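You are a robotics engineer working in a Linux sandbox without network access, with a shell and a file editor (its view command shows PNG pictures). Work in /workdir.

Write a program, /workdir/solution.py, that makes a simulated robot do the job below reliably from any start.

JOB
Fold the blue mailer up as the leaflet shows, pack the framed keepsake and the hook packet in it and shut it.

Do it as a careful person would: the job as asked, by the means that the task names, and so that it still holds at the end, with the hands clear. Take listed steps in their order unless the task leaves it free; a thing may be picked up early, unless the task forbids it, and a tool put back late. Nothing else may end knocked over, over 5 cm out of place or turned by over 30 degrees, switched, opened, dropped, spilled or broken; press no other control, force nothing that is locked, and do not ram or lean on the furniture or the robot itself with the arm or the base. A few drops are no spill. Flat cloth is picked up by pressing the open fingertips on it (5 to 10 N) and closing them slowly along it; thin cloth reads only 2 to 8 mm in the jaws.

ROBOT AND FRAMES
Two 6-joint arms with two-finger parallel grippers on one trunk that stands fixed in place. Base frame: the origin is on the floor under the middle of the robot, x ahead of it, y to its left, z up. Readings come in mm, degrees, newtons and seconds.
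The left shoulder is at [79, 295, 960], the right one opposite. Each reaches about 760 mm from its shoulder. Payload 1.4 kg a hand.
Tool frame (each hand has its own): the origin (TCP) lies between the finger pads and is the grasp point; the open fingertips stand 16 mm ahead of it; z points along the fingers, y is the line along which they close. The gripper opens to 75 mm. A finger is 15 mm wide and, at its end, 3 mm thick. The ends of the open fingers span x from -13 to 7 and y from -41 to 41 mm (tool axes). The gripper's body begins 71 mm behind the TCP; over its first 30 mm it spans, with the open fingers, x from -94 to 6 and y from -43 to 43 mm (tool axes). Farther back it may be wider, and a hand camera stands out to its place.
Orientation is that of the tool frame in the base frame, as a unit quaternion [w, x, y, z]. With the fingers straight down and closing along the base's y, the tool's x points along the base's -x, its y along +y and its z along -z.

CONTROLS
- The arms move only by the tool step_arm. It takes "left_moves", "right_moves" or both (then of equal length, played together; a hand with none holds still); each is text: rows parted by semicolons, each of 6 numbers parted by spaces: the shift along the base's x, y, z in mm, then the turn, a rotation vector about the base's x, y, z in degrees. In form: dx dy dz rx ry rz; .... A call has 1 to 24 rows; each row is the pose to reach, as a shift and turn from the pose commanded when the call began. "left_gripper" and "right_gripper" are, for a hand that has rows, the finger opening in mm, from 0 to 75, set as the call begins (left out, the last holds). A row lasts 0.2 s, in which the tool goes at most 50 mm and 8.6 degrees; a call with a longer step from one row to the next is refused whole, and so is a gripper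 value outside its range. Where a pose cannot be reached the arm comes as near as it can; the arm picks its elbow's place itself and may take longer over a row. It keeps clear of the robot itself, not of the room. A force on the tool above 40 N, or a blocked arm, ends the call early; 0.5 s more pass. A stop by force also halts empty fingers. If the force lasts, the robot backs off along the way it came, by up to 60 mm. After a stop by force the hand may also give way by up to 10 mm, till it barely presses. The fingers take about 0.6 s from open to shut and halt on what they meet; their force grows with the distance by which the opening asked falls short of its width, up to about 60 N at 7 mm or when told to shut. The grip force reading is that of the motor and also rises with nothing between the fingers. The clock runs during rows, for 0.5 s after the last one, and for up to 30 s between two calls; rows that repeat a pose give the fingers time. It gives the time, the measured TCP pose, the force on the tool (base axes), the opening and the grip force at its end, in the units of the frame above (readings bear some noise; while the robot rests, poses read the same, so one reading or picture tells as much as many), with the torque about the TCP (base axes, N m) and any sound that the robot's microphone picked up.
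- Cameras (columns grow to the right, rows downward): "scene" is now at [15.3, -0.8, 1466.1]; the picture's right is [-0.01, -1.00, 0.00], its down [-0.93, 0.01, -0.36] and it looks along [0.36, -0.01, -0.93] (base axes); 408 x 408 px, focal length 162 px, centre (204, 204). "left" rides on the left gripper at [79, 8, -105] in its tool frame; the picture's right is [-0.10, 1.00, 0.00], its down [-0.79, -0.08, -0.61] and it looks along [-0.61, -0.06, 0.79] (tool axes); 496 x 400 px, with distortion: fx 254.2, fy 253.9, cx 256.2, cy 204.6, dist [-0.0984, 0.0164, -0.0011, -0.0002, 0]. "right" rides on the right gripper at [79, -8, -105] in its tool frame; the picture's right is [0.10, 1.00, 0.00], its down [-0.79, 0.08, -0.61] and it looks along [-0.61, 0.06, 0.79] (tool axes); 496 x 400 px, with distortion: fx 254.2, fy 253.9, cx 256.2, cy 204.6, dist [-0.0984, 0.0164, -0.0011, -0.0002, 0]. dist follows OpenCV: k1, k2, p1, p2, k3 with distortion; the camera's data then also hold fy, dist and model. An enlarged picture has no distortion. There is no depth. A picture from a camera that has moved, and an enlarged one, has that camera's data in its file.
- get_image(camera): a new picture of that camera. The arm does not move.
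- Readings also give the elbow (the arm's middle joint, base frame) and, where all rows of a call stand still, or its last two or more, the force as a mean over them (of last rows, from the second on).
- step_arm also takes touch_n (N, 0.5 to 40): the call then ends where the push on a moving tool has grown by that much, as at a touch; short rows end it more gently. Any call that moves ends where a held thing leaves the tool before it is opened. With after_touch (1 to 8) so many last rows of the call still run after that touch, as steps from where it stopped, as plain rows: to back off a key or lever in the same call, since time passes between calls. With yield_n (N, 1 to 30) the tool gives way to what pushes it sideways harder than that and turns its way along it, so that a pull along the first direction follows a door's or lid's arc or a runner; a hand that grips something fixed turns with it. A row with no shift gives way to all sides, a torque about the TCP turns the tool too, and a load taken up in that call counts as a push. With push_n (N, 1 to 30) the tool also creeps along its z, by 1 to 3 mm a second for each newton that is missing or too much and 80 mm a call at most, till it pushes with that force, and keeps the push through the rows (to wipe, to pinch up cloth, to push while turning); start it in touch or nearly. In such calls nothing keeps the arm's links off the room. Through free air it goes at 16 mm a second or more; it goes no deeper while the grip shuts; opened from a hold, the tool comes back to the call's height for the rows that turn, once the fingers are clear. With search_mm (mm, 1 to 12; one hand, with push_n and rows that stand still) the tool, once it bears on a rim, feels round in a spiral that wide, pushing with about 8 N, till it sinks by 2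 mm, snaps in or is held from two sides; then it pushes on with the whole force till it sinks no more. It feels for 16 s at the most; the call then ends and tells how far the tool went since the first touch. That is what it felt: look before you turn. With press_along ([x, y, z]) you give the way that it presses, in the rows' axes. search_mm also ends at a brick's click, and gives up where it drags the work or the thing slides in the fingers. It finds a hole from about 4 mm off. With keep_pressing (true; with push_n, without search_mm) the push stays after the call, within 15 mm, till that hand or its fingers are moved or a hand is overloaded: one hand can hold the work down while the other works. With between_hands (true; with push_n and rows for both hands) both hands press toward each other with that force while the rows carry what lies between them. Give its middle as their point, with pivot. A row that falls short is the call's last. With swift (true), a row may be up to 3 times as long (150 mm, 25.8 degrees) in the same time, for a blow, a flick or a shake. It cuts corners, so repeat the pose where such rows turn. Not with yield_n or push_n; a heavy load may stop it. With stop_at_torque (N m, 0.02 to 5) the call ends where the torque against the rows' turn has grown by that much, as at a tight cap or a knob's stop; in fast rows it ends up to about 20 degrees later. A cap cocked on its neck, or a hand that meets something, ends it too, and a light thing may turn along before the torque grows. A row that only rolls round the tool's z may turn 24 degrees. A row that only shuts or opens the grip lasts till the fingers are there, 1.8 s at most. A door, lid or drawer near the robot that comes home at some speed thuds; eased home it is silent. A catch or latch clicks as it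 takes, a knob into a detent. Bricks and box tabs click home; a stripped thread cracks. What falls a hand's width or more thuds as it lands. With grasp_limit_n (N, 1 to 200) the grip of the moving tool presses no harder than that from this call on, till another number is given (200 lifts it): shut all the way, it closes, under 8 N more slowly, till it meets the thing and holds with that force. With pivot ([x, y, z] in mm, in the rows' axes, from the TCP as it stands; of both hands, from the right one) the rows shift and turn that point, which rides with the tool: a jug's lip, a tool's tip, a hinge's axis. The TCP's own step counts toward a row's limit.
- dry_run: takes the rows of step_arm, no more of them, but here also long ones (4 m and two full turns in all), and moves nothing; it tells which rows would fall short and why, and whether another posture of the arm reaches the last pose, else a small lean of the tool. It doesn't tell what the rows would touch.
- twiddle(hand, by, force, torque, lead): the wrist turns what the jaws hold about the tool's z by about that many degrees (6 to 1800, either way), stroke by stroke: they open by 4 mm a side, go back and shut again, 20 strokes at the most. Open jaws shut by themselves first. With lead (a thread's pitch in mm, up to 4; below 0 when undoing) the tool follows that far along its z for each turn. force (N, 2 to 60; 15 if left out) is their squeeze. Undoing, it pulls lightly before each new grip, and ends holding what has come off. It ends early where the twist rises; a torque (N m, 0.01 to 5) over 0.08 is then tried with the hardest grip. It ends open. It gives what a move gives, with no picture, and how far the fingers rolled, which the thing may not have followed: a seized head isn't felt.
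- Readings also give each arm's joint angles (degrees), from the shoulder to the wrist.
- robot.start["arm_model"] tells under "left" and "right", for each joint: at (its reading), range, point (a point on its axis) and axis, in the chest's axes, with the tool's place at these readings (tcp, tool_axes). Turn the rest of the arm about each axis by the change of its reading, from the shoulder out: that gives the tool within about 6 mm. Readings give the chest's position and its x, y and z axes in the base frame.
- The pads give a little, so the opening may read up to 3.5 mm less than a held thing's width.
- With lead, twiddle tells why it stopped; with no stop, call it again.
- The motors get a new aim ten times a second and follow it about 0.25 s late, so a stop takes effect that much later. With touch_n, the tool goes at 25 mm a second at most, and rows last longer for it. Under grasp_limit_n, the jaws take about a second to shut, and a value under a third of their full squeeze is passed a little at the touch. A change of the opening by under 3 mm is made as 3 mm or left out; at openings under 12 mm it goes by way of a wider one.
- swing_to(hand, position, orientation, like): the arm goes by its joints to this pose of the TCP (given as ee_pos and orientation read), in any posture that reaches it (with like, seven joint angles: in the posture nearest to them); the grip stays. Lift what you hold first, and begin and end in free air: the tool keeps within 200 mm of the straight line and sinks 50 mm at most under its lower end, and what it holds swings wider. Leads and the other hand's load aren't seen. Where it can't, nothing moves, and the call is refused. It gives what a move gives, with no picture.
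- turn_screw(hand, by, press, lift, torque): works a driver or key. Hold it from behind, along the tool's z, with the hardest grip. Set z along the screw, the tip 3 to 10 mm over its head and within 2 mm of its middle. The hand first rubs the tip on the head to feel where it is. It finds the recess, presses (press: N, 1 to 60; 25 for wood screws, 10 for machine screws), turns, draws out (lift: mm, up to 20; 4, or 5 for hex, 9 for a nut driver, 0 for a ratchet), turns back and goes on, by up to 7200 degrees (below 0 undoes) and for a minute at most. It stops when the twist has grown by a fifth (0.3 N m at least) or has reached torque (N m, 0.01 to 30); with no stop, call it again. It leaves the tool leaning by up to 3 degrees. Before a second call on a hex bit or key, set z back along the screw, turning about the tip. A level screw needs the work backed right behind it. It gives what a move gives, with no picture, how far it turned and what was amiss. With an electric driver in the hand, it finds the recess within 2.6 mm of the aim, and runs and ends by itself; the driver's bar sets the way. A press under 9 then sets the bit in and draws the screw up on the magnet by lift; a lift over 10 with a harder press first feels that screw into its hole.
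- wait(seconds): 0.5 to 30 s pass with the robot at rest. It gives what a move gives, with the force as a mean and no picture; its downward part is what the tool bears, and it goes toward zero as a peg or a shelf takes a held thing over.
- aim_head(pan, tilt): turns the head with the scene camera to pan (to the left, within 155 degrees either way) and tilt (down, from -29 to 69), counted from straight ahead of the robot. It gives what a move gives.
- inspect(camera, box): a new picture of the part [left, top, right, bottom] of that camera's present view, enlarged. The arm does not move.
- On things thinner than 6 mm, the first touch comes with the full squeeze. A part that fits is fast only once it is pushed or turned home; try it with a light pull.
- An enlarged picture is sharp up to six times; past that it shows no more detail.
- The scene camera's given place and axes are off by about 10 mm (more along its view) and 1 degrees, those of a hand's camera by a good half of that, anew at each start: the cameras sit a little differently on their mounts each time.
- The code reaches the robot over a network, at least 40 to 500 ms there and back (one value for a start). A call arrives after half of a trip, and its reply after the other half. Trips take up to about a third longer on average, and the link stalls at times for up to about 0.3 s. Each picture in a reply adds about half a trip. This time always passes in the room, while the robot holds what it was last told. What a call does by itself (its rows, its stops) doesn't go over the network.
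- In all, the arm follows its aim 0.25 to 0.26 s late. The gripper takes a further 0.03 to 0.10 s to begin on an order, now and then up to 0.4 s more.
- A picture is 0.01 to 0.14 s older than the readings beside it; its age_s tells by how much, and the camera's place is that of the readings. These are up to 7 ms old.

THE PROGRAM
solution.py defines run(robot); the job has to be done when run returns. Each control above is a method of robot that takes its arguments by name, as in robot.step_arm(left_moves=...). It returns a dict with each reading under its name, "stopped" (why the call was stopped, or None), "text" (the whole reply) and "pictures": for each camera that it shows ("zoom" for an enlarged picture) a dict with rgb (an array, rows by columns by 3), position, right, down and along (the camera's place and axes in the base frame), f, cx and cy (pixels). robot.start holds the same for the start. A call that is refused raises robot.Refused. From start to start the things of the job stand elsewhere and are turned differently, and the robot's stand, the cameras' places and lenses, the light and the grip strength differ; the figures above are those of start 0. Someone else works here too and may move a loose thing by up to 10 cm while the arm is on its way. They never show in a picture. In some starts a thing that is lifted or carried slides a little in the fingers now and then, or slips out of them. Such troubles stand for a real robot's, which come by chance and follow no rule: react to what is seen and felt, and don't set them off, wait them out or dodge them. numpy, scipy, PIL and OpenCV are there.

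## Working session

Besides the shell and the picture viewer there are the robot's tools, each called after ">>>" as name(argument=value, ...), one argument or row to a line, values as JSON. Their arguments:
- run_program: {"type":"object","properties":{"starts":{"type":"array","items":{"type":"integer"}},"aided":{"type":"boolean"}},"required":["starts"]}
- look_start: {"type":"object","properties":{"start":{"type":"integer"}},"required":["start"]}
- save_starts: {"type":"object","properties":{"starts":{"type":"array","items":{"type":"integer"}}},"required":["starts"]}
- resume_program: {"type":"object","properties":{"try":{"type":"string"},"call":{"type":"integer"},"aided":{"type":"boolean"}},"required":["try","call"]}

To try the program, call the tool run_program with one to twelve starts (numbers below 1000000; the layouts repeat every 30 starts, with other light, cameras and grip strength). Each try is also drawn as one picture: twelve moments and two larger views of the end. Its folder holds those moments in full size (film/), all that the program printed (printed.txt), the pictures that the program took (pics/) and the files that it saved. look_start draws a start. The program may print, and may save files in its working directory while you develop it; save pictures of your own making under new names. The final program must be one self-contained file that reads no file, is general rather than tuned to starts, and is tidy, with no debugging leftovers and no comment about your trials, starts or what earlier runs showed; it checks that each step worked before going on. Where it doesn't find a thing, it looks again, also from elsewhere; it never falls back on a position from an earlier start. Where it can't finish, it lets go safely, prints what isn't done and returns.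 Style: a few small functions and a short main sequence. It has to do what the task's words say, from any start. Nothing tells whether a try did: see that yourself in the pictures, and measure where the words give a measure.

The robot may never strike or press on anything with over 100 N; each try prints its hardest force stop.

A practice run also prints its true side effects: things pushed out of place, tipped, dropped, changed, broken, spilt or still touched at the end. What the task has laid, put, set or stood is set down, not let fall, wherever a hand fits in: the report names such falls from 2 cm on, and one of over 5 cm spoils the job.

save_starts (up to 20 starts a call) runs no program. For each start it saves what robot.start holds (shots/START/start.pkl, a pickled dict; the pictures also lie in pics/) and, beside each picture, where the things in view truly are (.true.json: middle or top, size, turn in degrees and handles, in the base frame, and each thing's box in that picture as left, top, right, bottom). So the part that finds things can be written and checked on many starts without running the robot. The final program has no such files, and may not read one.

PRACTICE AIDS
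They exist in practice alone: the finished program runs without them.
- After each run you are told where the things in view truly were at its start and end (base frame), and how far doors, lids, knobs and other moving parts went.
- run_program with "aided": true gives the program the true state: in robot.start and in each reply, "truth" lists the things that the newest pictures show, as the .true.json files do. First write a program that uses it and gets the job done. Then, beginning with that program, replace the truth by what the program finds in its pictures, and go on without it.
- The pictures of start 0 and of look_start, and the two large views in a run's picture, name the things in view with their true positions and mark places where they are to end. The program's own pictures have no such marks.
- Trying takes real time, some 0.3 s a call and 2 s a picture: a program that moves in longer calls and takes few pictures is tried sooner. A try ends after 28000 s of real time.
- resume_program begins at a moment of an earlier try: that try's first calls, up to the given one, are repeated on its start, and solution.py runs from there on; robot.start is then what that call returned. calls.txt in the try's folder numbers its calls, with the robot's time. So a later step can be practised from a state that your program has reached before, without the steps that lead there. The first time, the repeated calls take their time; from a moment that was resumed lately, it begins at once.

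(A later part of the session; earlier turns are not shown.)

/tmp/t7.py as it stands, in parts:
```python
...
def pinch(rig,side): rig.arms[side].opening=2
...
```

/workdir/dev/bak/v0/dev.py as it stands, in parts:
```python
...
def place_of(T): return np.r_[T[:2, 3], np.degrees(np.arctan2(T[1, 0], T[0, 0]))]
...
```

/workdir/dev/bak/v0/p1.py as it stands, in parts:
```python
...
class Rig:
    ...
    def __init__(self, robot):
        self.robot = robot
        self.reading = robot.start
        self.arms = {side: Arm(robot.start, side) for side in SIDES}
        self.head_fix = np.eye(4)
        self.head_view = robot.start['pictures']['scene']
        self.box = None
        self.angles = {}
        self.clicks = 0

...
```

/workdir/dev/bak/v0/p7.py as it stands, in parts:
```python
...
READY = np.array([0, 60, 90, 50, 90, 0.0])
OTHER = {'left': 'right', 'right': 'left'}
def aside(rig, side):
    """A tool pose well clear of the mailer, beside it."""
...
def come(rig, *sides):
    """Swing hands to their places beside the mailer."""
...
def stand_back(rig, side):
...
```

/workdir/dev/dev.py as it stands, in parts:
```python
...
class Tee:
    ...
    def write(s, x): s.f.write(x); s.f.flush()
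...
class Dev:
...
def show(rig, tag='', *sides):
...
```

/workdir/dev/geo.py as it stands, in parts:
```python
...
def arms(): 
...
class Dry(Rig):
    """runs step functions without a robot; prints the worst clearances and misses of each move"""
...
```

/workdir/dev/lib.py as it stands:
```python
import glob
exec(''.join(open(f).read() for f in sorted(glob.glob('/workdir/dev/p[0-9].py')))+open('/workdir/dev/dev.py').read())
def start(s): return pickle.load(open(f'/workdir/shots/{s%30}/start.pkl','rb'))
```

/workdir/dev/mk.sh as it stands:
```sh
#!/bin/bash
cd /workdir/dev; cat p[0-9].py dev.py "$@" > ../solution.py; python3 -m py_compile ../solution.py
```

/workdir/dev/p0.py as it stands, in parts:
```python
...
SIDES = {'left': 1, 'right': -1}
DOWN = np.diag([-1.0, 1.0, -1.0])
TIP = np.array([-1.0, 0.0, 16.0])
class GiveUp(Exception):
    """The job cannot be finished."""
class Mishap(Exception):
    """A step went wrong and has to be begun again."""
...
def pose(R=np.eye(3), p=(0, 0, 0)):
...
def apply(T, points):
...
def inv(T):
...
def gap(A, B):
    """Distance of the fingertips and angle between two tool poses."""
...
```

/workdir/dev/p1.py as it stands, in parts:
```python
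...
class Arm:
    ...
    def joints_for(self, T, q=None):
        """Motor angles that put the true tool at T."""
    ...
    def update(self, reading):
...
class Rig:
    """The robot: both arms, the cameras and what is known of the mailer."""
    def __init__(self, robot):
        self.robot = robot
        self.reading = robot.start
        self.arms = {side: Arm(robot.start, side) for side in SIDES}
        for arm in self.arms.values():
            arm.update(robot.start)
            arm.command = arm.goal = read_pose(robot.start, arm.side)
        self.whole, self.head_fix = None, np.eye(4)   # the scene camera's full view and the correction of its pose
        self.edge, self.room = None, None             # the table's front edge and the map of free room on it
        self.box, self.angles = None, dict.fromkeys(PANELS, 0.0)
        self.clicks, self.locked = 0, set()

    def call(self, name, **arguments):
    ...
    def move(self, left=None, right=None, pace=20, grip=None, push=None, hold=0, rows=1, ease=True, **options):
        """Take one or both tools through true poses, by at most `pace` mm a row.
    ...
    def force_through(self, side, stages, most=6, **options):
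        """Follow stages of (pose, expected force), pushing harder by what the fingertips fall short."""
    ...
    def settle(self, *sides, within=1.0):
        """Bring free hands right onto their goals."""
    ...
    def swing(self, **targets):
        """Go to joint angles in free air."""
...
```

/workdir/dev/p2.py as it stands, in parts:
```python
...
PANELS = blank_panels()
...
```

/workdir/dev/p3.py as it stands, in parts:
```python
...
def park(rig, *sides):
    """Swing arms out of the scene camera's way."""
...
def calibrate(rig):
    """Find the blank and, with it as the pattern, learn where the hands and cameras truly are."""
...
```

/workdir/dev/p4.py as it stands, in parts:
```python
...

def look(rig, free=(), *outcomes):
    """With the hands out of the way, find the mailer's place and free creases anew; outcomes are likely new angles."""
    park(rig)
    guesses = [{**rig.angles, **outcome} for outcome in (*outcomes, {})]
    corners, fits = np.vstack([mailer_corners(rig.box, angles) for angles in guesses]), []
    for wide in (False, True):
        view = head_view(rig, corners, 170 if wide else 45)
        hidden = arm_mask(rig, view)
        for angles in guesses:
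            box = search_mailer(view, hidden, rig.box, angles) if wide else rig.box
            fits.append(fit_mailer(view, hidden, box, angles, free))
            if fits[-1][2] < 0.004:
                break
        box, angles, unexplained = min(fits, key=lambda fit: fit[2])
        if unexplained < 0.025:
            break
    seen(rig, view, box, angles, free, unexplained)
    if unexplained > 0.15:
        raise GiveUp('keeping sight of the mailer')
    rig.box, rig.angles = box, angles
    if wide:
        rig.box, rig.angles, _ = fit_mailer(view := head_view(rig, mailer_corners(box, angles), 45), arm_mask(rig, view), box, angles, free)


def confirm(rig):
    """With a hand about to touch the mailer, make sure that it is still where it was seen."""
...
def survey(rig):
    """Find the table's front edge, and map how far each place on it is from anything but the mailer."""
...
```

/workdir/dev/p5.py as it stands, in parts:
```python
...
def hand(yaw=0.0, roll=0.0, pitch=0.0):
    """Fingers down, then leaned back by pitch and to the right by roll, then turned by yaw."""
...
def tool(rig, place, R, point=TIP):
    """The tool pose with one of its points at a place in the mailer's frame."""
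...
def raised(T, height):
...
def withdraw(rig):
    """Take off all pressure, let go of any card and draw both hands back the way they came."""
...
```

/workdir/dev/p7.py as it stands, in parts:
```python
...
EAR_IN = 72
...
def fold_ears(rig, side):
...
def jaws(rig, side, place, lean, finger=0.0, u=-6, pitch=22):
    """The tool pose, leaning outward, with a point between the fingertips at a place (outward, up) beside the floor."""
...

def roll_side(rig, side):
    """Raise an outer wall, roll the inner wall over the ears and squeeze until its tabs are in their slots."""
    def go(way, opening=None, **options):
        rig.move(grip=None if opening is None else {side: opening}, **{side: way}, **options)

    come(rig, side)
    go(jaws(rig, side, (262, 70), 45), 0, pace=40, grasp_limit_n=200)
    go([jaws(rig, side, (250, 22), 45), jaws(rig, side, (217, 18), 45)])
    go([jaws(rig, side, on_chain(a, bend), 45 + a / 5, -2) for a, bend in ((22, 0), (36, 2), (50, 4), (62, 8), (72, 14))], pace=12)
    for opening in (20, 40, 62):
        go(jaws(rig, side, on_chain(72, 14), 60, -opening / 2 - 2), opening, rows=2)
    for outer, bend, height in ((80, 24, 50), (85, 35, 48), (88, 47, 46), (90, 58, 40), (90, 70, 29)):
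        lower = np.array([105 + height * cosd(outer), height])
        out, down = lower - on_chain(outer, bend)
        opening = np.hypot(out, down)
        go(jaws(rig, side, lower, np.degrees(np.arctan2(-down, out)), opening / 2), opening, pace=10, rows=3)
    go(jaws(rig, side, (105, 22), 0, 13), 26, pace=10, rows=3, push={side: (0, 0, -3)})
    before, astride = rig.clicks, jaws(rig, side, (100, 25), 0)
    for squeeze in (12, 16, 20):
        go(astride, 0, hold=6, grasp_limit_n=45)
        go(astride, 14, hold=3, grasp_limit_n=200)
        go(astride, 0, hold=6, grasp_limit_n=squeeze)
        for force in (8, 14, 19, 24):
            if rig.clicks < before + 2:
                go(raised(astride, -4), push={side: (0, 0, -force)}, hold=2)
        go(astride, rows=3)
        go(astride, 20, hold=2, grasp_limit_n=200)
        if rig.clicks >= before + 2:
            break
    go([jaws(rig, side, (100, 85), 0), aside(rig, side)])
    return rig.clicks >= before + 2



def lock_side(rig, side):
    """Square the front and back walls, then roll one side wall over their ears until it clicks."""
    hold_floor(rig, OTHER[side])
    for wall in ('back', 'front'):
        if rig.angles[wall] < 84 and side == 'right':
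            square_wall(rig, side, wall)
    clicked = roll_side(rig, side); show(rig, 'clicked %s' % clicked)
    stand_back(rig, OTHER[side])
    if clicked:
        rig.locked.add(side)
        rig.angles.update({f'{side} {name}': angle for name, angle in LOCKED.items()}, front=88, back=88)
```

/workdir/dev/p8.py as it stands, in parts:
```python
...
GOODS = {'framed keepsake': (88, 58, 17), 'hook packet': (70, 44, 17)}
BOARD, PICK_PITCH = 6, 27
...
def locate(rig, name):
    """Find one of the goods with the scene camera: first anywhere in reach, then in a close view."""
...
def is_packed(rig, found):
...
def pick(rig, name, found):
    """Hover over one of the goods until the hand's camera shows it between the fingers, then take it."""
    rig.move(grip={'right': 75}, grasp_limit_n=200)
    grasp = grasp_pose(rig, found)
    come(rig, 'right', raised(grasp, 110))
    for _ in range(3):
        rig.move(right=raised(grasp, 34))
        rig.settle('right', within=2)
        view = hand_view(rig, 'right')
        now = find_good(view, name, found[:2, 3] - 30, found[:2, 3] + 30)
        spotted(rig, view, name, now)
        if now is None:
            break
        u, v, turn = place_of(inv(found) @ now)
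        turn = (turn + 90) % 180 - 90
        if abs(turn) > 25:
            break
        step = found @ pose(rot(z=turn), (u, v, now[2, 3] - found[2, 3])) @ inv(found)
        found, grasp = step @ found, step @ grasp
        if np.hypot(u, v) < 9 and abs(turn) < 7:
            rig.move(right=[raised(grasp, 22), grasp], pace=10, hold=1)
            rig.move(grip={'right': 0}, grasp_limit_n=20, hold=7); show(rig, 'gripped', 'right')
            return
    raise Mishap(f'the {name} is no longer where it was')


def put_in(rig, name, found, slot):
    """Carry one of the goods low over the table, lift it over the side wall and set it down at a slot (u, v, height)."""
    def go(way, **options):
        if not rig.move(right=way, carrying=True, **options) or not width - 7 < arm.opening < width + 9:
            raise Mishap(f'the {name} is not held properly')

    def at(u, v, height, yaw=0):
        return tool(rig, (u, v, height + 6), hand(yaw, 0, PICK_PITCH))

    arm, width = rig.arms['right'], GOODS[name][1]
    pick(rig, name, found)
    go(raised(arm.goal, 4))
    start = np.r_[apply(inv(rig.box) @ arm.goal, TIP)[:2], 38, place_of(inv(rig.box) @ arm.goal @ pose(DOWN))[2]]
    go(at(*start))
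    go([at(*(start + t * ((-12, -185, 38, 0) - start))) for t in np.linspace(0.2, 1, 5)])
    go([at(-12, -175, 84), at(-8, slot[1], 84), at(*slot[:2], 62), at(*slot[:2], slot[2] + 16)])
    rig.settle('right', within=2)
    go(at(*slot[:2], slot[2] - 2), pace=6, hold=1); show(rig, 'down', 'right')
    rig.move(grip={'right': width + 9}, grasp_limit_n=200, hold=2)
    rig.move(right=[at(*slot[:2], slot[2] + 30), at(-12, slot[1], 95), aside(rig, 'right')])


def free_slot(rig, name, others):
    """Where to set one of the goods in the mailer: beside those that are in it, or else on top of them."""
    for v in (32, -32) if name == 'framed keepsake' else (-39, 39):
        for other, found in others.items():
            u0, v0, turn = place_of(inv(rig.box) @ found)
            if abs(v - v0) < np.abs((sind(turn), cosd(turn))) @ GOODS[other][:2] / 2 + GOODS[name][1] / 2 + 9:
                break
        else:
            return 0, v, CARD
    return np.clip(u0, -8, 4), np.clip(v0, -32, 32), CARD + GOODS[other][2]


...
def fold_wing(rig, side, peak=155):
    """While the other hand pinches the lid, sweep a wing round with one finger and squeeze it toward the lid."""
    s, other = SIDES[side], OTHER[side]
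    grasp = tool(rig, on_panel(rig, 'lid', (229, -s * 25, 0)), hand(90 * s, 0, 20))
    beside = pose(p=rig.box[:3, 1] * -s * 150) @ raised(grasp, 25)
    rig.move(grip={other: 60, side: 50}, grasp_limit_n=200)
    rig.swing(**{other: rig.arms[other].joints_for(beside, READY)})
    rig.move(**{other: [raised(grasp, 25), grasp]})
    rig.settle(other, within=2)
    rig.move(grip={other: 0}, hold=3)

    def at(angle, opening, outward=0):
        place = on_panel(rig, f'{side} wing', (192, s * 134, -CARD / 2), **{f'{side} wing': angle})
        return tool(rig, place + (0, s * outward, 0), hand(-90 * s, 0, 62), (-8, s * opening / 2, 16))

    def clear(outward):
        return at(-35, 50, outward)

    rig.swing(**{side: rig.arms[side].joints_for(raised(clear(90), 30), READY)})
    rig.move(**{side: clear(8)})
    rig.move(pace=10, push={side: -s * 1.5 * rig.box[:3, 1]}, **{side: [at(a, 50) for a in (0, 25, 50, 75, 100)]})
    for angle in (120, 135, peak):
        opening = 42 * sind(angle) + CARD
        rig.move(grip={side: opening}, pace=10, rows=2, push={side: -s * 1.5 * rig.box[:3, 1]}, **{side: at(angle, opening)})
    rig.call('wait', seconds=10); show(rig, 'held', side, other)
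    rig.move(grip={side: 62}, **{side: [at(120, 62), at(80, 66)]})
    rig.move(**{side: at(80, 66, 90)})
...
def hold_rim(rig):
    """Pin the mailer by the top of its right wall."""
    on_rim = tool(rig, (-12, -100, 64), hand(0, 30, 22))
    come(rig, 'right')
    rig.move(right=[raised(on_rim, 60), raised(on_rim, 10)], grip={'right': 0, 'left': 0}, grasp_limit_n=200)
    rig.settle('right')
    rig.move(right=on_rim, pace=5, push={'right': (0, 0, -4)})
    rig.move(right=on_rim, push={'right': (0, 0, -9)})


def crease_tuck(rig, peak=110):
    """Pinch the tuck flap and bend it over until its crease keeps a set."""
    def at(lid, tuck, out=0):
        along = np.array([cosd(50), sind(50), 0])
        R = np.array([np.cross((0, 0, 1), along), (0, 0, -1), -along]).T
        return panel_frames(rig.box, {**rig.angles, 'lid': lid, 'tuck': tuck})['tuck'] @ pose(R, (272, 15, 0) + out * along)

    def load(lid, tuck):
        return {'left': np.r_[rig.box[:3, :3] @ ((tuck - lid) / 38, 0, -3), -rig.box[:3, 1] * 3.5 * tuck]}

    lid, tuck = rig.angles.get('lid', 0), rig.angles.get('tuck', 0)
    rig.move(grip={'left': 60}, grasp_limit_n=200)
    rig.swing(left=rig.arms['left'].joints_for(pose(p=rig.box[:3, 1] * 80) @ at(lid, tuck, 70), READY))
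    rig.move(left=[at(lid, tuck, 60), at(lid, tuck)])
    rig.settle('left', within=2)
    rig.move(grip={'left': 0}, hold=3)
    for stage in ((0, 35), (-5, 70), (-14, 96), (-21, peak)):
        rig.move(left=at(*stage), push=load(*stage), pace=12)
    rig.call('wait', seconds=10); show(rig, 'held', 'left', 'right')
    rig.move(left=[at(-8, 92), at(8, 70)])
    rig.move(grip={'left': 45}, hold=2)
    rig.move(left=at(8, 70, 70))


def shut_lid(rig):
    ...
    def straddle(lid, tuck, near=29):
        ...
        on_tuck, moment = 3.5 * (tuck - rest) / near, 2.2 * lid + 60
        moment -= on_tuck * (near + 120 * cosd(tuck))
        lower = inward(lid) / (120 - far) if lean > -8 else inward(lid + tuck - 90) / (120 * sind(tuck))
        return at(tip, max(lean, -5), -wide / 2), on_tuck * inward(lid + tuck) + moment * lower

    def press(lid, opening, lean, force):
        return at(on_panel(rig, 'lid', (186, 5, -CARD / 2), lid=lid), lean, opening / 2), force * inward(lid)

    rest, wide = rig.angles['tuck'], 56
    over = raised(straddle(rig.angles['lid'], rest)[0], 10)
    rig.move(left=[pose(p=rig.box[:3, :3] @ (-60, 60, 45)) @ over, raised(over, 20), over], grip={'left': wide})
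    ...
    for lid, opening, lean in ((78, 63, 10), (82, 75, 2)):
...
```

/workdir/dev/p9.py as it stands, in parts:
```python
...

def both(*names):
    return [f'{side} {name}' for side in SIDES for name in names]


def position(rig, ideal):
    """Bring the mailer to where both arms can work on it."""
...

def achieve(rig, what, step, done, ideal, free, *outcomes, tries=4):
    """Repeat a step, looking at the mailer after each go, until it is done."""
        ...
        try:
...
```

```bash
cd /workdir/dev; cat ../runs/040_start41/out.txt | cut -c1-220 | tail -50
```

```text
#208 pinch 2.5 | d(-2 0 0) F=90 | l [-59.   39.8  46.6] e[ 2.5 -0.7  3.2] F[-2  0  3] o2 p[2 0 1]
#217 held | d(-2 -1 11) tilt 2 z 4 F=138 lfe=-4 rfe=-4 rbe=2 ro=2 | l [-32.8  30.6  36.2] e[-13.7 -10.    8.3] F[-10  -2   7] o3 p[ 0  0 -4]
#222 look bad 0.000 at [384  93 -14] moved [-3.2  1.7  0.1] err [3.5 0.2 0.1] | F=81(-1)
position [383.7  92.5 -13.9] -> [388.  92.   0.] edge 204
#226 confirm bad 0.022 moved [ 0.6 -0.7 -0.2] err [ 4.1 -0.5 -0.1]
#228 pinch 2.5 | F=80 lfe=-1 rfe=-1 ro=0 | l [-65.7  38.4  40.9] e[ 2.2 -0.8  0.4] F[-5  2  0] o2
#233 look bad 0.000 at [388  93   0] moved [0.4 0.6 0.1] err [ 2.2 -2.9  0.1] | 
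== raising the back wall 233
#237 confirm bad 0.031 moved [ 0.5 -0.7 -0.2] err [ 2.7 -3.6 -0.1]
#239 pinch 2.6 | d(-2 3 0)  | l [-68.1  39.   41.9] e[-0.  -0.6  0.5] F[1 1 3] o3
#248 pinch 2.0 | d(-3 11 -8) tilt 12 z 35 lo=2 lr=4 li=4? rbe=19 | r [  77.3 -121.2   68.7] e[-0.6 -0.  -0.8] F[-12  -1   2] o2
#260 held | d(-9 13 2) tilt 10 z 11 B=143 lbe=-17 rbe=-16 ro=2 | r [  29.  -111.4   45.3] e[-2.5  4.7  7. ] F[ 0 -2  6] o2 p[ 0  0 -2]
#262 opened | d(-14 20 -3) B=97 lbe=-6 rbe=-2 ro=0 rw=2 | r [  45.  -116.6   43.3] e[ 1.9 -0.3  1.4] F[-4  0  3] o60
#266 look bad 0.000 at [377 112  -4] moved [-11.8  19.6  -3.7] err [ 2.6 -1.8 -0.6] | F=80(-1) B=84(+1?) L=-1(-1) lfe=-1(+0) lbe=-5(+0) rfe=-1(+0?) rbe=-3(-1?)
position [376.6 112.3  -3.6] -> [396.  92.   0.] edge 204
#271 confirm bad 0.065 moved [ 0.2 -0.3 -0.1] err [ 2.9 -2.2 -0.7]
#273 pinch 2.6 | tilt 1 z 2 F=78 B=83 lo=0 lr=1 li=1 | l [-66.3  38.5  41.1] e[ 2.1 -0.7  0.7] F[-1  1 -4] o3
#278 look bad 0.007 at [397  91   0] moved [ 0.9 -1.   0.2] err [ 2.7 -2.6  0.2] | 
== folding the right ears in 278
#283 confirm bad 0.054 moved [ 0.2 -0.6 -0. ] err [ 2.9 -3.2  0.2]
#291 held | d(-3 3 0) B=74 rbe=150 | r [ 39.6 -62.2  24. ] e[4.7 3.5 7. ] F[-3 -4  3] o0 p[1 1 0]
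#298 held | d(-3 3 0) F=77 rfe=145 rbe=89 | r [-40.1 -65.6  19.8] e[-3.8  0.1  0.7] F[-4 -4  3] o0 p[-1  1  0]
#304 look bad 0.011 at [397  91   0] moved [ 0.4  0.2 -0.2] err [ 2.1 -2.3  0. ] | F=76(-1) B=75(+1?) rfe=82(-4?) rbe=88(+0?)
== folding the left ears in 304
#310 confirm bad 0.056 moved [0.1 0.2 0. ] err [ 2.2 -2.1  0.1]
#318 held | d(-2 2 0) lbe=145 rfe=86 | l [41.6 65.5 24.9] e[ 3.6 -0.2  3.6] F[-5  2  4] o0 p[ 1 -1  0]
#325 held | d(-2 2 0) lfe=146 lbe=86 | l [-41.3  67.1  19.5] e[-3.6  1.4 -1.4] F[1 1 2] o0 p[-1 -1  0]
#331 look bad 0.015 at [397  92   0] moved [0.1 0.4 0.1] err [ 2.1 -1.9  0.1] | F=75(-1) B=73(+0?) lfe=88(+2) lbe=87(+1)
== raising the side walls 331
#335 confirm bad 0.078 moved [-0.  -0.3  0. ] err [ 2.1 -2.2  0.1]
#337 pinch 2.6 | tilt 1 z 1 F=74 lfe=87 | l [-69.5  36.8  41.7] e[ 1.9 -2.4  2. ] F[-4  4  2] o3
#339 held | d(-3 32 0) tilt 45 z 73 lo=45 | l [-71.2  85.9  73.7] e[ 0.2 -0.1  0.5] F[-3 -2  3] o3 p[ 0  0 -2]
#342 held | d(0 -27 2) tilt 44 z 73 lo=22 ro=44 | l [-71.7 -31.4 130.2] e[-0.3 -0.9  1.6] F[-4  8  3] o3 p[ 0  0 -2]
#347 look bad 0.013 at [396  89   0] moved [-1.2 -3.  -0.3] err [ 3.  -1.9 -0.2] | F=75(-1) B=73(+1?) lo=21(-1) ro=21(-1?)
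== locking the right wall 347
#352 confirm bad 0.063 moved [ 0.1 -0.6  0.1] err [ 3.  -2.5 -0.1]
#357 nudged | d(-2 2 0) B=89 ro=22 | r [ 70.4 -86.7  40.9] e[ 0.4 -0.8 -0.6] F[ 4  0 -2] o0 p[-1  0  0]
#362 nudged | d(-2 2 0) F=91 B=84 | r [-63.3 -85.2  42.1] e[-3.3  0.8  0.1] F[-6 -4  3] o0 p[1 0 0]
   STOP 376 stopped in row 3 (right hand): the held thing left the tool; the commanded pose is now the measured one
   NOTE 385 heard: click, click
   STOP 386 stopped in row 2 (right hand): the force on the tool passed its limit at 53 N (the readings are from after the stop); the commanded pose is now the measured one
#390 clicked True | d(-2 2 0) F=88 B=88 rfe=90 ro=90 rr=80? ri=99
#395 look bad 0.000 at [396  88   0] moved [ 0.1 -0.6 -0.1] err [ 2.  -2.5 -0.4] | L=0(+0?)
== locking the left wall 395
#399 confirm bad 0.047 moved [0.1 0.3 0. ] err [ 2.2 -2.2 -0.4]
   NOTE 417 heard: click, click
#419 clicked True | d(-2 2 0) F=89 B=89 lfe=90 lbe=90? lo=90 lr=80? li=99
#424 look bad 0.000 at [397  88   0] moved [ 1.  -0.1  0.2] err [ 3.  -2.6 -0.2] | L=2(+2?)
END 424
real 1083 s
```

```bash
cd /workdir/dev; mkdir -p bak/v1; cp p?.py dev.py bak/v1/
python3 - <<'EOF'
import re
s=open('p8.py').read()
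a=s.index('def put_in('); b=s.index('def free_slot(')
s=s[:a]+'''def put_in(rig, name, found, slot):
    """Carry one of the goods low over the table, lift it over the side wall and set it down at a slot (u, v, height)."""
    def go(way, **options):
        rig.move(right=way, carrying=True, **options)
        if arm.opening < 15:
            raise Mishap(f'the {name} slipped out of the fingers')

    def at(u, v, height, yaw=0):
        return tool(rig, (u, v, height + 6), hand(yaw, 0, PICK_PITCH))

    arm = rig.arms['right']
    pick(rig, name, found)
    go(raised(arm.goal, 4))
    start = np.r_[apply(inv(rig.box) @ arm.goal, TIP)[:2], 38, place_of(inv(rig.box) @ arm.goal @ pose(DOWN))[2]]
    go(at(*start))
    go([at(*(start + t * ((-12, -185, 38, 0) - start))) for t in np.linspace(0.2, 1, 5)])
    look(rig, hands_away=False)
    go([at(-12, -175, 84), at(-8, slot[1], 84), at(*slot[:2], 62), at(*slot[:2], slot[2] + 16)])
    rig.settle('right', within=2)
    go(at(*slot[:2], slot[2] - 2), pace=6, hold=1); show(rig, 'down', 'right')
    rig.move(grip={'right': min(arm.opening + 11, 75)}, grasp_limit_n=200, hold=2)
    rig.move(right=[at(*slot[:2], slot[2] + 30), at(-12, slot[1], 95), aside(rig, 'right')])


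'''+s[b:]
s=s.replace('''            rig.move(grip={'right': 0}, grasp_limit_n=20, hold=7); show(rig, 'gripped', 'right')
            return
''','''            rig.move(grip={'right': 0}, grasp_limit_n=20, hold=7); show(rig, 'gripped', 'right')
            if -7 < rig.arms['right'].opening - GOODS[name][1] < 7:
                return
            rig.move(grip={'right': 75}, grasp_limit_n=200, hold=3)
            break
''')
s=s.replace('''    rig.swing(**{other: rig.arms[other].joints_for(beside, READY)})
    rig.move(**{other: [raised(grasp, 25), grasp]})
    rig.settle(other, within=2)
    rig.move(grip={other: 0}, hold=3)
''','''    come(rig, other, beside)
    confirm(rig)
    rig.move(**{other: [raised(grasp, 25), grasp]})
    rig.settle(other, within=2)
    pinch(rig, other)
''')
s=s.replace('''    rig.swing(**{side: rig.arms[side].joints_for(raised(clear(90), 30), READY)})''','''    come(rig, side, raised(clear(90), 30))''')
s=s.replace('''    rig.settle('right')
    rig.move(right=on_rim, pace=5''','''    rig.settle('right')
    confirm(rig)
    rig.move(right=on_rim, pace=5''')
s=s.replace('''    lid, tuck = rig.angles.get('lid', 0), rig.angles.get('tuck', 0)
    rig.move(grip={'left': 60}, grasp_limit_n=200)
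    rig.swing(left=rig.arms['left'].joints_for(pose(p=rig.box[:3, 1] * 80) @ at(lid, tuck, 70), READY))
    rig.move(left=[at(lid, tuck, 60), at(lid, tuck)])
    rig.settle('left', within=2)
    rig.move(grip={'left': 0}, hold=3)
    for stage in ((0, 35), (-5, 70), (-14, 96), (-21, peak)):
        rig.move(left=at(*stage), push=load(*stage), pace=12)
''','''    lid, tuck, leftward = rig.angles['lid'], rig.angles['tuck'], pose(p=rig.box[:3, 1] * 90)
    rig.move(grip={'left': 60}, grasp_limit_n=200)
    come(rig, 'left', leftward @ at(lid, tuck, 70))
    hold_rim(rig)
    rig.move(left=[at(lid, tuck, 60), at(lid, tuck)])
    rig.settle('left', within=2)
    pinch(rig, 'left')
    for stage in ((0, 35), (-5, 70), (-14, 96), (-21, peak)):
        if stage[1] > tuck:
            rig.move(left=at(*stage), push=load(*stage), pace=12)
''')
s=s.replace('''    rig.move(left=at(8, 70, 70))
''','''    rig.move(left=[at(8, 70, 70), leftward @ at(8, 70, 70)])
    stand_back(rig, 'right')
''')
s=s.replace("grip={'right': 0, 'left': 0}, grasp_limit_n=200)\n    rig.settle('right')","grip={'right': 0}, grasp_limit_n=200)\n    rig.settle('right')")
a=s.index("    rest, wide = rig.angles['tuck'], 56")
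s=s[:a]+'''    rest, first, wide = rig.angles['tuck'], rig.angles['lid'], 56
    over = raised(straddle(first, rest)[0], 10)
    rig.move(grip={'left': wide}, grasp_limit_n=200)
    come(rig, 'left', pose(p=rig.box[:3, :3] @ (-60, 110, 45)) @ over)
    hold_rim(rig)
    rig.move(left=[pose(p=rig.box[:3, :3] @ (-40, 40, 40)) @ over, raised(over, 20), over])
    stages = ((14, 72), (26, 85), (36, 98), (44, 109), (51, 114), (58, 115), (64, 114), (70, 111), (75, 108), (76, 107))
    rig.force_through('left', [straddle(max(lid, first), max(tuck, rest)) for lid, tuck in stages], pace=8)
    for lid, opening, lean in ((78, 63, 10), (82, 75, 2)):
        T, force = press(lid, opening, lean, 6)
        rig.move(left=T, grip={'left': opening}, push={'left': force}, pace=8)
    rig.force_through('left', [press(88, 75, 0, 7), press(92, 75, -2, 10), press(94, 75, -2, 14)], most=3, pace=6)
    rig.call('wait', seconds=15); show(rig, 'pressed', 'left')
    stand_back(rig, 'left')
    stand_back(rig, 'right')
    rig.call('wait', seconds=10)
'''
open('p8.py','w').write(s)

s=open('p4.py').read()
s=s.replace('''def look(rig, free=(), *outcomes):
    """With the hands out of the way, find the mailer's place and free creases anew; outcomes are likely new angles."""
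    park(rig)
''','''def look(rig, free=(), *outcomes, hands_away=True):
    """Find the mailer's place and the angles of its free creases anew; outcomes are likely new angles."""
    if hands_away:
        park(rig)
''')
open('p4.py','w').write(s)

s=open('p7.py').read()
s=s.replace('''    before, astride = rig.clicks, jaws(rig, side, (100, 25), 0)
''','''    astride = jaws(rig, side, (100, 25), 0)
''')
s=s.replace("if rig.clicks < before + 2:","if rig.clicks < clicks:").replace("if rig.clicks >= before + 2:","if rig.clicks >= clicks:")
s=s.replace('''    return rig.clicks >= before + 2

''','')
s=s.replace('def roll_side(rig, side):','def roll_side(rig, side, clicks):')
s=s.replace('def lock_side(rig, side):','def lock_side(rig, side, clicks):')
s=s.replace('''    clicked = roll_side(rig, side); show(rig, 'clicked %s' % clicked)
    stand_back(rig, OTHER[side])
    if clicked:
        rig.locked.add(side)
''','''    roll_side(rig, side, clicks); show(rig, 'clicks %d' % rig.clicks)
    stand_back(rig, OTHER[side])
    if rig.clicks >= clicks:
''')
s=s.replace('until it clicks."""','until so many clicks have been heard."""')
open('p7.py','w').write(s)
s=open('p1.py').read()
s=s.replace("self.clicks, self.locked = 0, set()","self.clicks = 0")
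open('p1.py','w').write(s)

s=open('p9.py').read()
a=s.index('def achieve(')
s=s[:a]+'''def achieve(rig, what, step, done, free=(), *outcomes, place=WORK_PLACE, tries=4):
    """Repeat a step, looking at the mailer after each go, until it is done."""
    for _ in range(tries):
        if done():
            return
        if place:
            position(rig, place)
        print('==', what, Dev.n)
        try:
            step(rig)
        except Mishap as mishap:
            print('Trying again:', mishap)
            withdraw(rig)
        look(rig, free() if callable(free) else free, *outcomes)
    if not done():
        raise GiveUp(what)


def folded(rig, least, *names):
    return lambda: min(rig.angles[name] for name in names) >= least


def get_ready(rig):
    """Calibrate on the blank and slide it into place; if that is far off, calibrate there again."""
    for _ in range(2):
        calibrate(rig); print('calibrated', Dev.n, place_of(rig.box)); rig.__dict__.pop('gauge', 0)
        survey(rig)
        found = rig.box
        position(rig, BLANK_PLACE)
        if gap(found, rig.box)[0] < 110:
            return


def fold_walls(rig):
    def front(rig):
        (prise_front if rig.angles['front'] < 13 else raise_front)(rig)

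    ears = both('front ear', 'back ear')
    achieve(rig, 'raising the front wall', front, folded(rig, 68, 'front'), ['front'], {'front': 25}, {'front': 84},
            place=BLANK_PLACE, tries=7)
    achieve(rig, 'raising the back wall', raise_back, folded(rig, 70, 'back'), ['back', 'front', 'lid', *ears], {'back': 84},
            place=BLANK_PLACE)
    for side in ('right', 'left'):
        pair = [name for name in ears if side in name]
        achieve(rig, f'folding the {side} ears in', lambda rig: fold_ears(rig, side), folded(rig, EAR_IN, *pair),
                ['back', 'front', *pair], dict.fromkeys(pair, 86))


def fold_sides(rig):
    achieve(rig, 'raising the side walls', bend_sides, folded(rig, 15, *both('outer')), ['back', 'front', *both('outer')],
            dict.fromkeys(both('outer'), 22))
    for side in ('right', 'left'):
        chain, clicks = [f'{side} {name}' for name in ('outer', 'rim', 'inner')], rig.clicks + 2
        achieve(rig, f'locking the {side} wall', lambda rig: lock_side(rig, side, clicks), lambda: rig.clicks >= clicks,
                lambda: ['lid'] if rig.clicks >= clicks else chain + ['back', 'front'], dict(zip(chain, (88, 60, 80))), tries=3)


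def pack(rig):
    packed = {}

    def pack_next(rig):
        found = {name: locate(rig, name) for name in GOODS}
        packed.update({name: T for name, T in found.items() if is_packed(rig, T)})
        for name, T in found.items():
            if T is not None and not is_packed(rig, T):
                packed.pop(name, None)
                return put_in(rig, name, T, free_slot(rig, name, packed))

    survey(rig)
    achieve(rig, 'packing the goods', pack_next, lambda: len(packed) == len(GOODS), ['lid'], place=BOX_PLACE, tries=9)


def close(rig):
    for side in ('right', 'left'):
        wing = f'{side} wing'
        achieve(rig, f'folding the {wing} in', lambda rig: fold_wing(rig, side), folded(rig, 72, wing), ['lid', 'tuck', wing],
                {wing: 87}, place=BOX_PLACE)
    achieve(rig, 'creasing the tuck flap', crease_tuck, folded(rig, 45, 'tuck'), ['lid', 'tuck'], {'tuck': 62}, place=BOX_PLACE)
    achieve(rig, 'shutting the lid', shut_lid, folded(rig, 83, 'lid'), ['lid', 'tuck'], {'lid': 88, 'tuck': 90},
            {'lid': 55, 'tuck': 60}, place=None)


def job(robot):
    rig = Rig(robot)
    try:
        get_ready(rig)
        fold_walls(rig)
        fold_sides(rig)
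        pack(rig)
        close(rig)
    except (GiveUp, robot.Refused) as reason:
        print('The job is not done; it failed at:', reason)
        withdraw(rig)
    show(rig)
'''
s=s.replace('''def both(*names):''','''BLANK_PLACE, WORK_PLACE, BOX_PLACE = (385, 90), (395, 90), (400, 60)


def both(*names):''')
open('p9.py','w').write(s)
EOF
cat > e40.py <<'EOF'
def main(robot): job(robot)
EOF
./mk.sh e40.py; cat /tmp/t7.py | head -40
```

```text
exec(open('/workdir/dev/geo.py').read())
def confirm(rig): pass
def pinch(rig,side): rig.arms[side].opening=2
class Reach(Dry):
    def send(s,commands,**o):
        for side in commands:
            a=s.arms[side]
            if side+'_gripper' in o: a.opening=o[side+'_gripper'] or (60 if o.get('grasp_limit_n')==18 else 0)
            for T in a.dry_path[::3]+a.dry_path[-1:]:
                a.q=a.joints_for(T); A=a.true(); s.miss=np.maximum(s.miss,gap(A,T))
                P=np.vstack([apply(A,v) for k,v in hand_parts(30,side).items() if k in('cam','motor')]+[arm_parts(a,a.q)['wrist']])
                s.plate=min(s.plate,np.hypot(np.maximum(P[:,0]-152,0),np.maximum(np.abs(P[:,2]-885)-15,0)).min())
        return True
Z={n:0 for n in PANELS}
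W={**Z,'front':84,'back':84}; E={**W,**{f'{s} {n} ear':85 for s in SIDES for n in('front','back')}}
BUILT={**Z,'front':90,'back':90,**{f'{s} {n}':90 for s in SIDES for n in ('front ear','back ear','outer','rim','inner')}}
def putdown(r):
    for n in GOODS:
        d=tool(r,(*GOODS[n]['slot'],CARD+6),hand(0,0,PICK_PITCH)); come(r,'right'); r.move(right=[raised(d,90),d])
steps=[('prise',Z,prise_front),('front',{**Z,'front':24},raise_front),('back',{**Z,'front':84},raise_back),
 ('holdL',W,lambda r:hold_floor(r,'left')),('holdR',W,lambda r:hold_floor(r,'right')),
 *[(f'{s[0]}{w[0]}e',W,(lambda s,w:lambda r:push_ear(r,s,w,146))(s,w)) for s in SIDES for w in('front','back')],
 ('bend',E,bend_sides),*[(f'sq{w[0]}',E,(lambda w:lambda r:square_wall(r,'right',w))(w)) for w in('front','back')],
 *[(f'roll{s[0]}',E,(lambda s:lambda r:roll_side(r,s))(s)) for s in SIDES],('put',BUILT,putdown),
 *[(f'wing{s[0]}',BUILT,(lambda s:lambda r:fold_wing(r,s))(s)) for s in SIDES],('rim',BUILT,hold_rim),('tuck',BUILT,crease_tuck),('shut',{**BUILT,'tuck':62},lambda r:(come(r,'left'),shut_lid(r)))]
import itertools
xs=eval(sys.argv[1]); ys=eval(sys.argv[2]); yaw=float(sys.argv[3]) if len(sys.argv)>3 else 0
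for x,y in itertools.product(xs,ys):
    out=[]
    for name,ang,f in steps:
        r=Reach((x,y,yaw),ang); r.miss=np.zeros(2); r.plate=99; r.clicks=0; f(r)
        if r.miss[0]>2 or r.miss[1]>3 or r.plate<20: out.append('%s:%s%s%s'%(name,'%dmm/'%r.miss[0] if r.miss[0]>2 else '','%d°'%r.miss[1] if r.miss[1]>3 else '',' P%d'%r.plate if r.plate<20 else ''))
    print(x,y,yaw,' '.join(out),flush=True)
```

```bash
cd /workdir/dev; python3 - <<'EOF'
s=open('p8.py').read()
s=s.replace('''    look(rig, hands_away=False)
''','''    try:
        confirm(rig)
    except Mishap:
        look(rig, hands_away=False)
''')
open('p8.py','w').write(s)
EOF
cat > /tmp/t9.py <<'EOF'
exec(open('/workdir/dev/geo.py').read())
def confirm(rig): pass
def pinch(rig,side): rig.arms[side].opening=2
Z={n:0 for n in PANELS}
BUILT={**Z,'front':90,'back':90,**{f'{s} {n}':90 for s in SIDES for n in ('front ear','back ear','outer','rim','inner')}}
W={**BUILT,'left wing':86,'right wing':86}
for b in ((400,60,0),(410,110,3),(388,38,-3)):
    print(b)
    for name,ang,after,f in (('wingR',BUILT,{'right wing':86},lambda r:fold_wing(r,'right')),('wingL',{**BUILT,'right wing':86},W,lambda r:fold_wing(r,'left')),('tuck',W,{'tuck':62},crease_tuck),('shut',{**W,'tuck':62},{'lid':88,'tuck':90},shut_lid),('shut2',{**W,'tuck':60,'lid':55},{'lid':88,'tuck':90},shut_lid)):
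        print(' ',name); r=Dry(b,ang,ignore=tuple(PANELS),limit=5); f(r); r.angles.update(after); r.ignore=(); r.limit=25; print('  park'); park(r)
EOF
python3 /tmp/t9.py 2>&1 | cut -c1-170
```

```text
(400, 60, 0)
  wingR
  fold_wing:8  r.body-rw 5 
  fold_wing:9  r.body-rw 1 
  fold_wing:10  r.body-rw 2 
  park
  wingL
  fold_wing:8  l.body-lw 5 
  fold_wing:9  l.body-lw 1 
  fold_wing:10  l.body-lw 2 
  park
  tuck
  crease_tuck:11  l.body-lw -7 
  park
  shut
  shut_lid:7 miss 0mm 7deg  [ 29  47  39  85  75 -59]
  force_through:11  l.body-T -17 
  force_through:12  l.body-T -27 
  force_through:13  l.body-T -25 
  force_through:14  l.body-T -15 
  force_through:15  l.body-T 3 
  let_up:24  l.body-T 4 
  park
  shut2
  park
(410, 110, 3)
  wingR
  fold_wing:8  r.body-rw 5 
  fold_wing:9  r.body-rw 1 
  fold_wing:10  r.body-rw 2 
  park
  wingL
  fold_wing:3 miss 0mm 11deg  [ 41  66  14  76  74 -49]
  fold_wing:8  l.body-lw 5 
  fold_wing:9  l.body-lw 1 
  fold_wing:10  l.body-lw 2 
  fold_wing:11 miss 0mm 7deg  [ -23   28  104   70   36 -115]
  fold_wing:12 miss 0mm 9deg  [ 41  66  14  76  74 -49]
  fold_wing:13 miss 0mm 11deg  [ 27  48  42  81  72 -65]
  park
  tuck
  crease_tuck:11 miss 0mm 4deg l.body-lw -6 [ 16  31 148 -85  58 -92]
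  park
  shut
  shut_lid:7 miss 0mm 5deg  [ 23  44  44  85  74 -63]
  force_through:11  l.body-T -17 
  force_through:12  l.body-T -27 
  force_through:13  l.body-T -25 
  force_through:14  l.body-T -15 
  force_through:15  l.body-T 3 
  let_up:24  l.body-T 4 
  park
  shut2
  park
(388, 38, -3)
  wingR
  fold_wing:8  r.body-rw 5 
  fold_wing:9  r.body-rw 1 
  fold_wing:10  r.body-rw 2 
  park
  wingL
  fold_wing:8  l.body-lw 5 
  fold_wing:9  l.body-lw 1 
  fold_wing:10  l.body-lw 2 
  park
  tuck
  crease_tuck:11  l.body-lw -7 
  park
  shut
  shut_lid:7 miss 0mm 7deg  [ 33  48  38  85  75 -58]
  force_through:11  l.body-T -17 
  force_through:12  l.body-T -27 
  force_through:13  l.body-T -25 
  force_through:14  l.body-T -15 
  force_through:15  l.body-T 3 
  let_up:24  l.body-T 4 
  park
  shut2
  park
```

```bash
cd /workdir/dev; ./mk.sh e40.py
```

```text
(no output)
```

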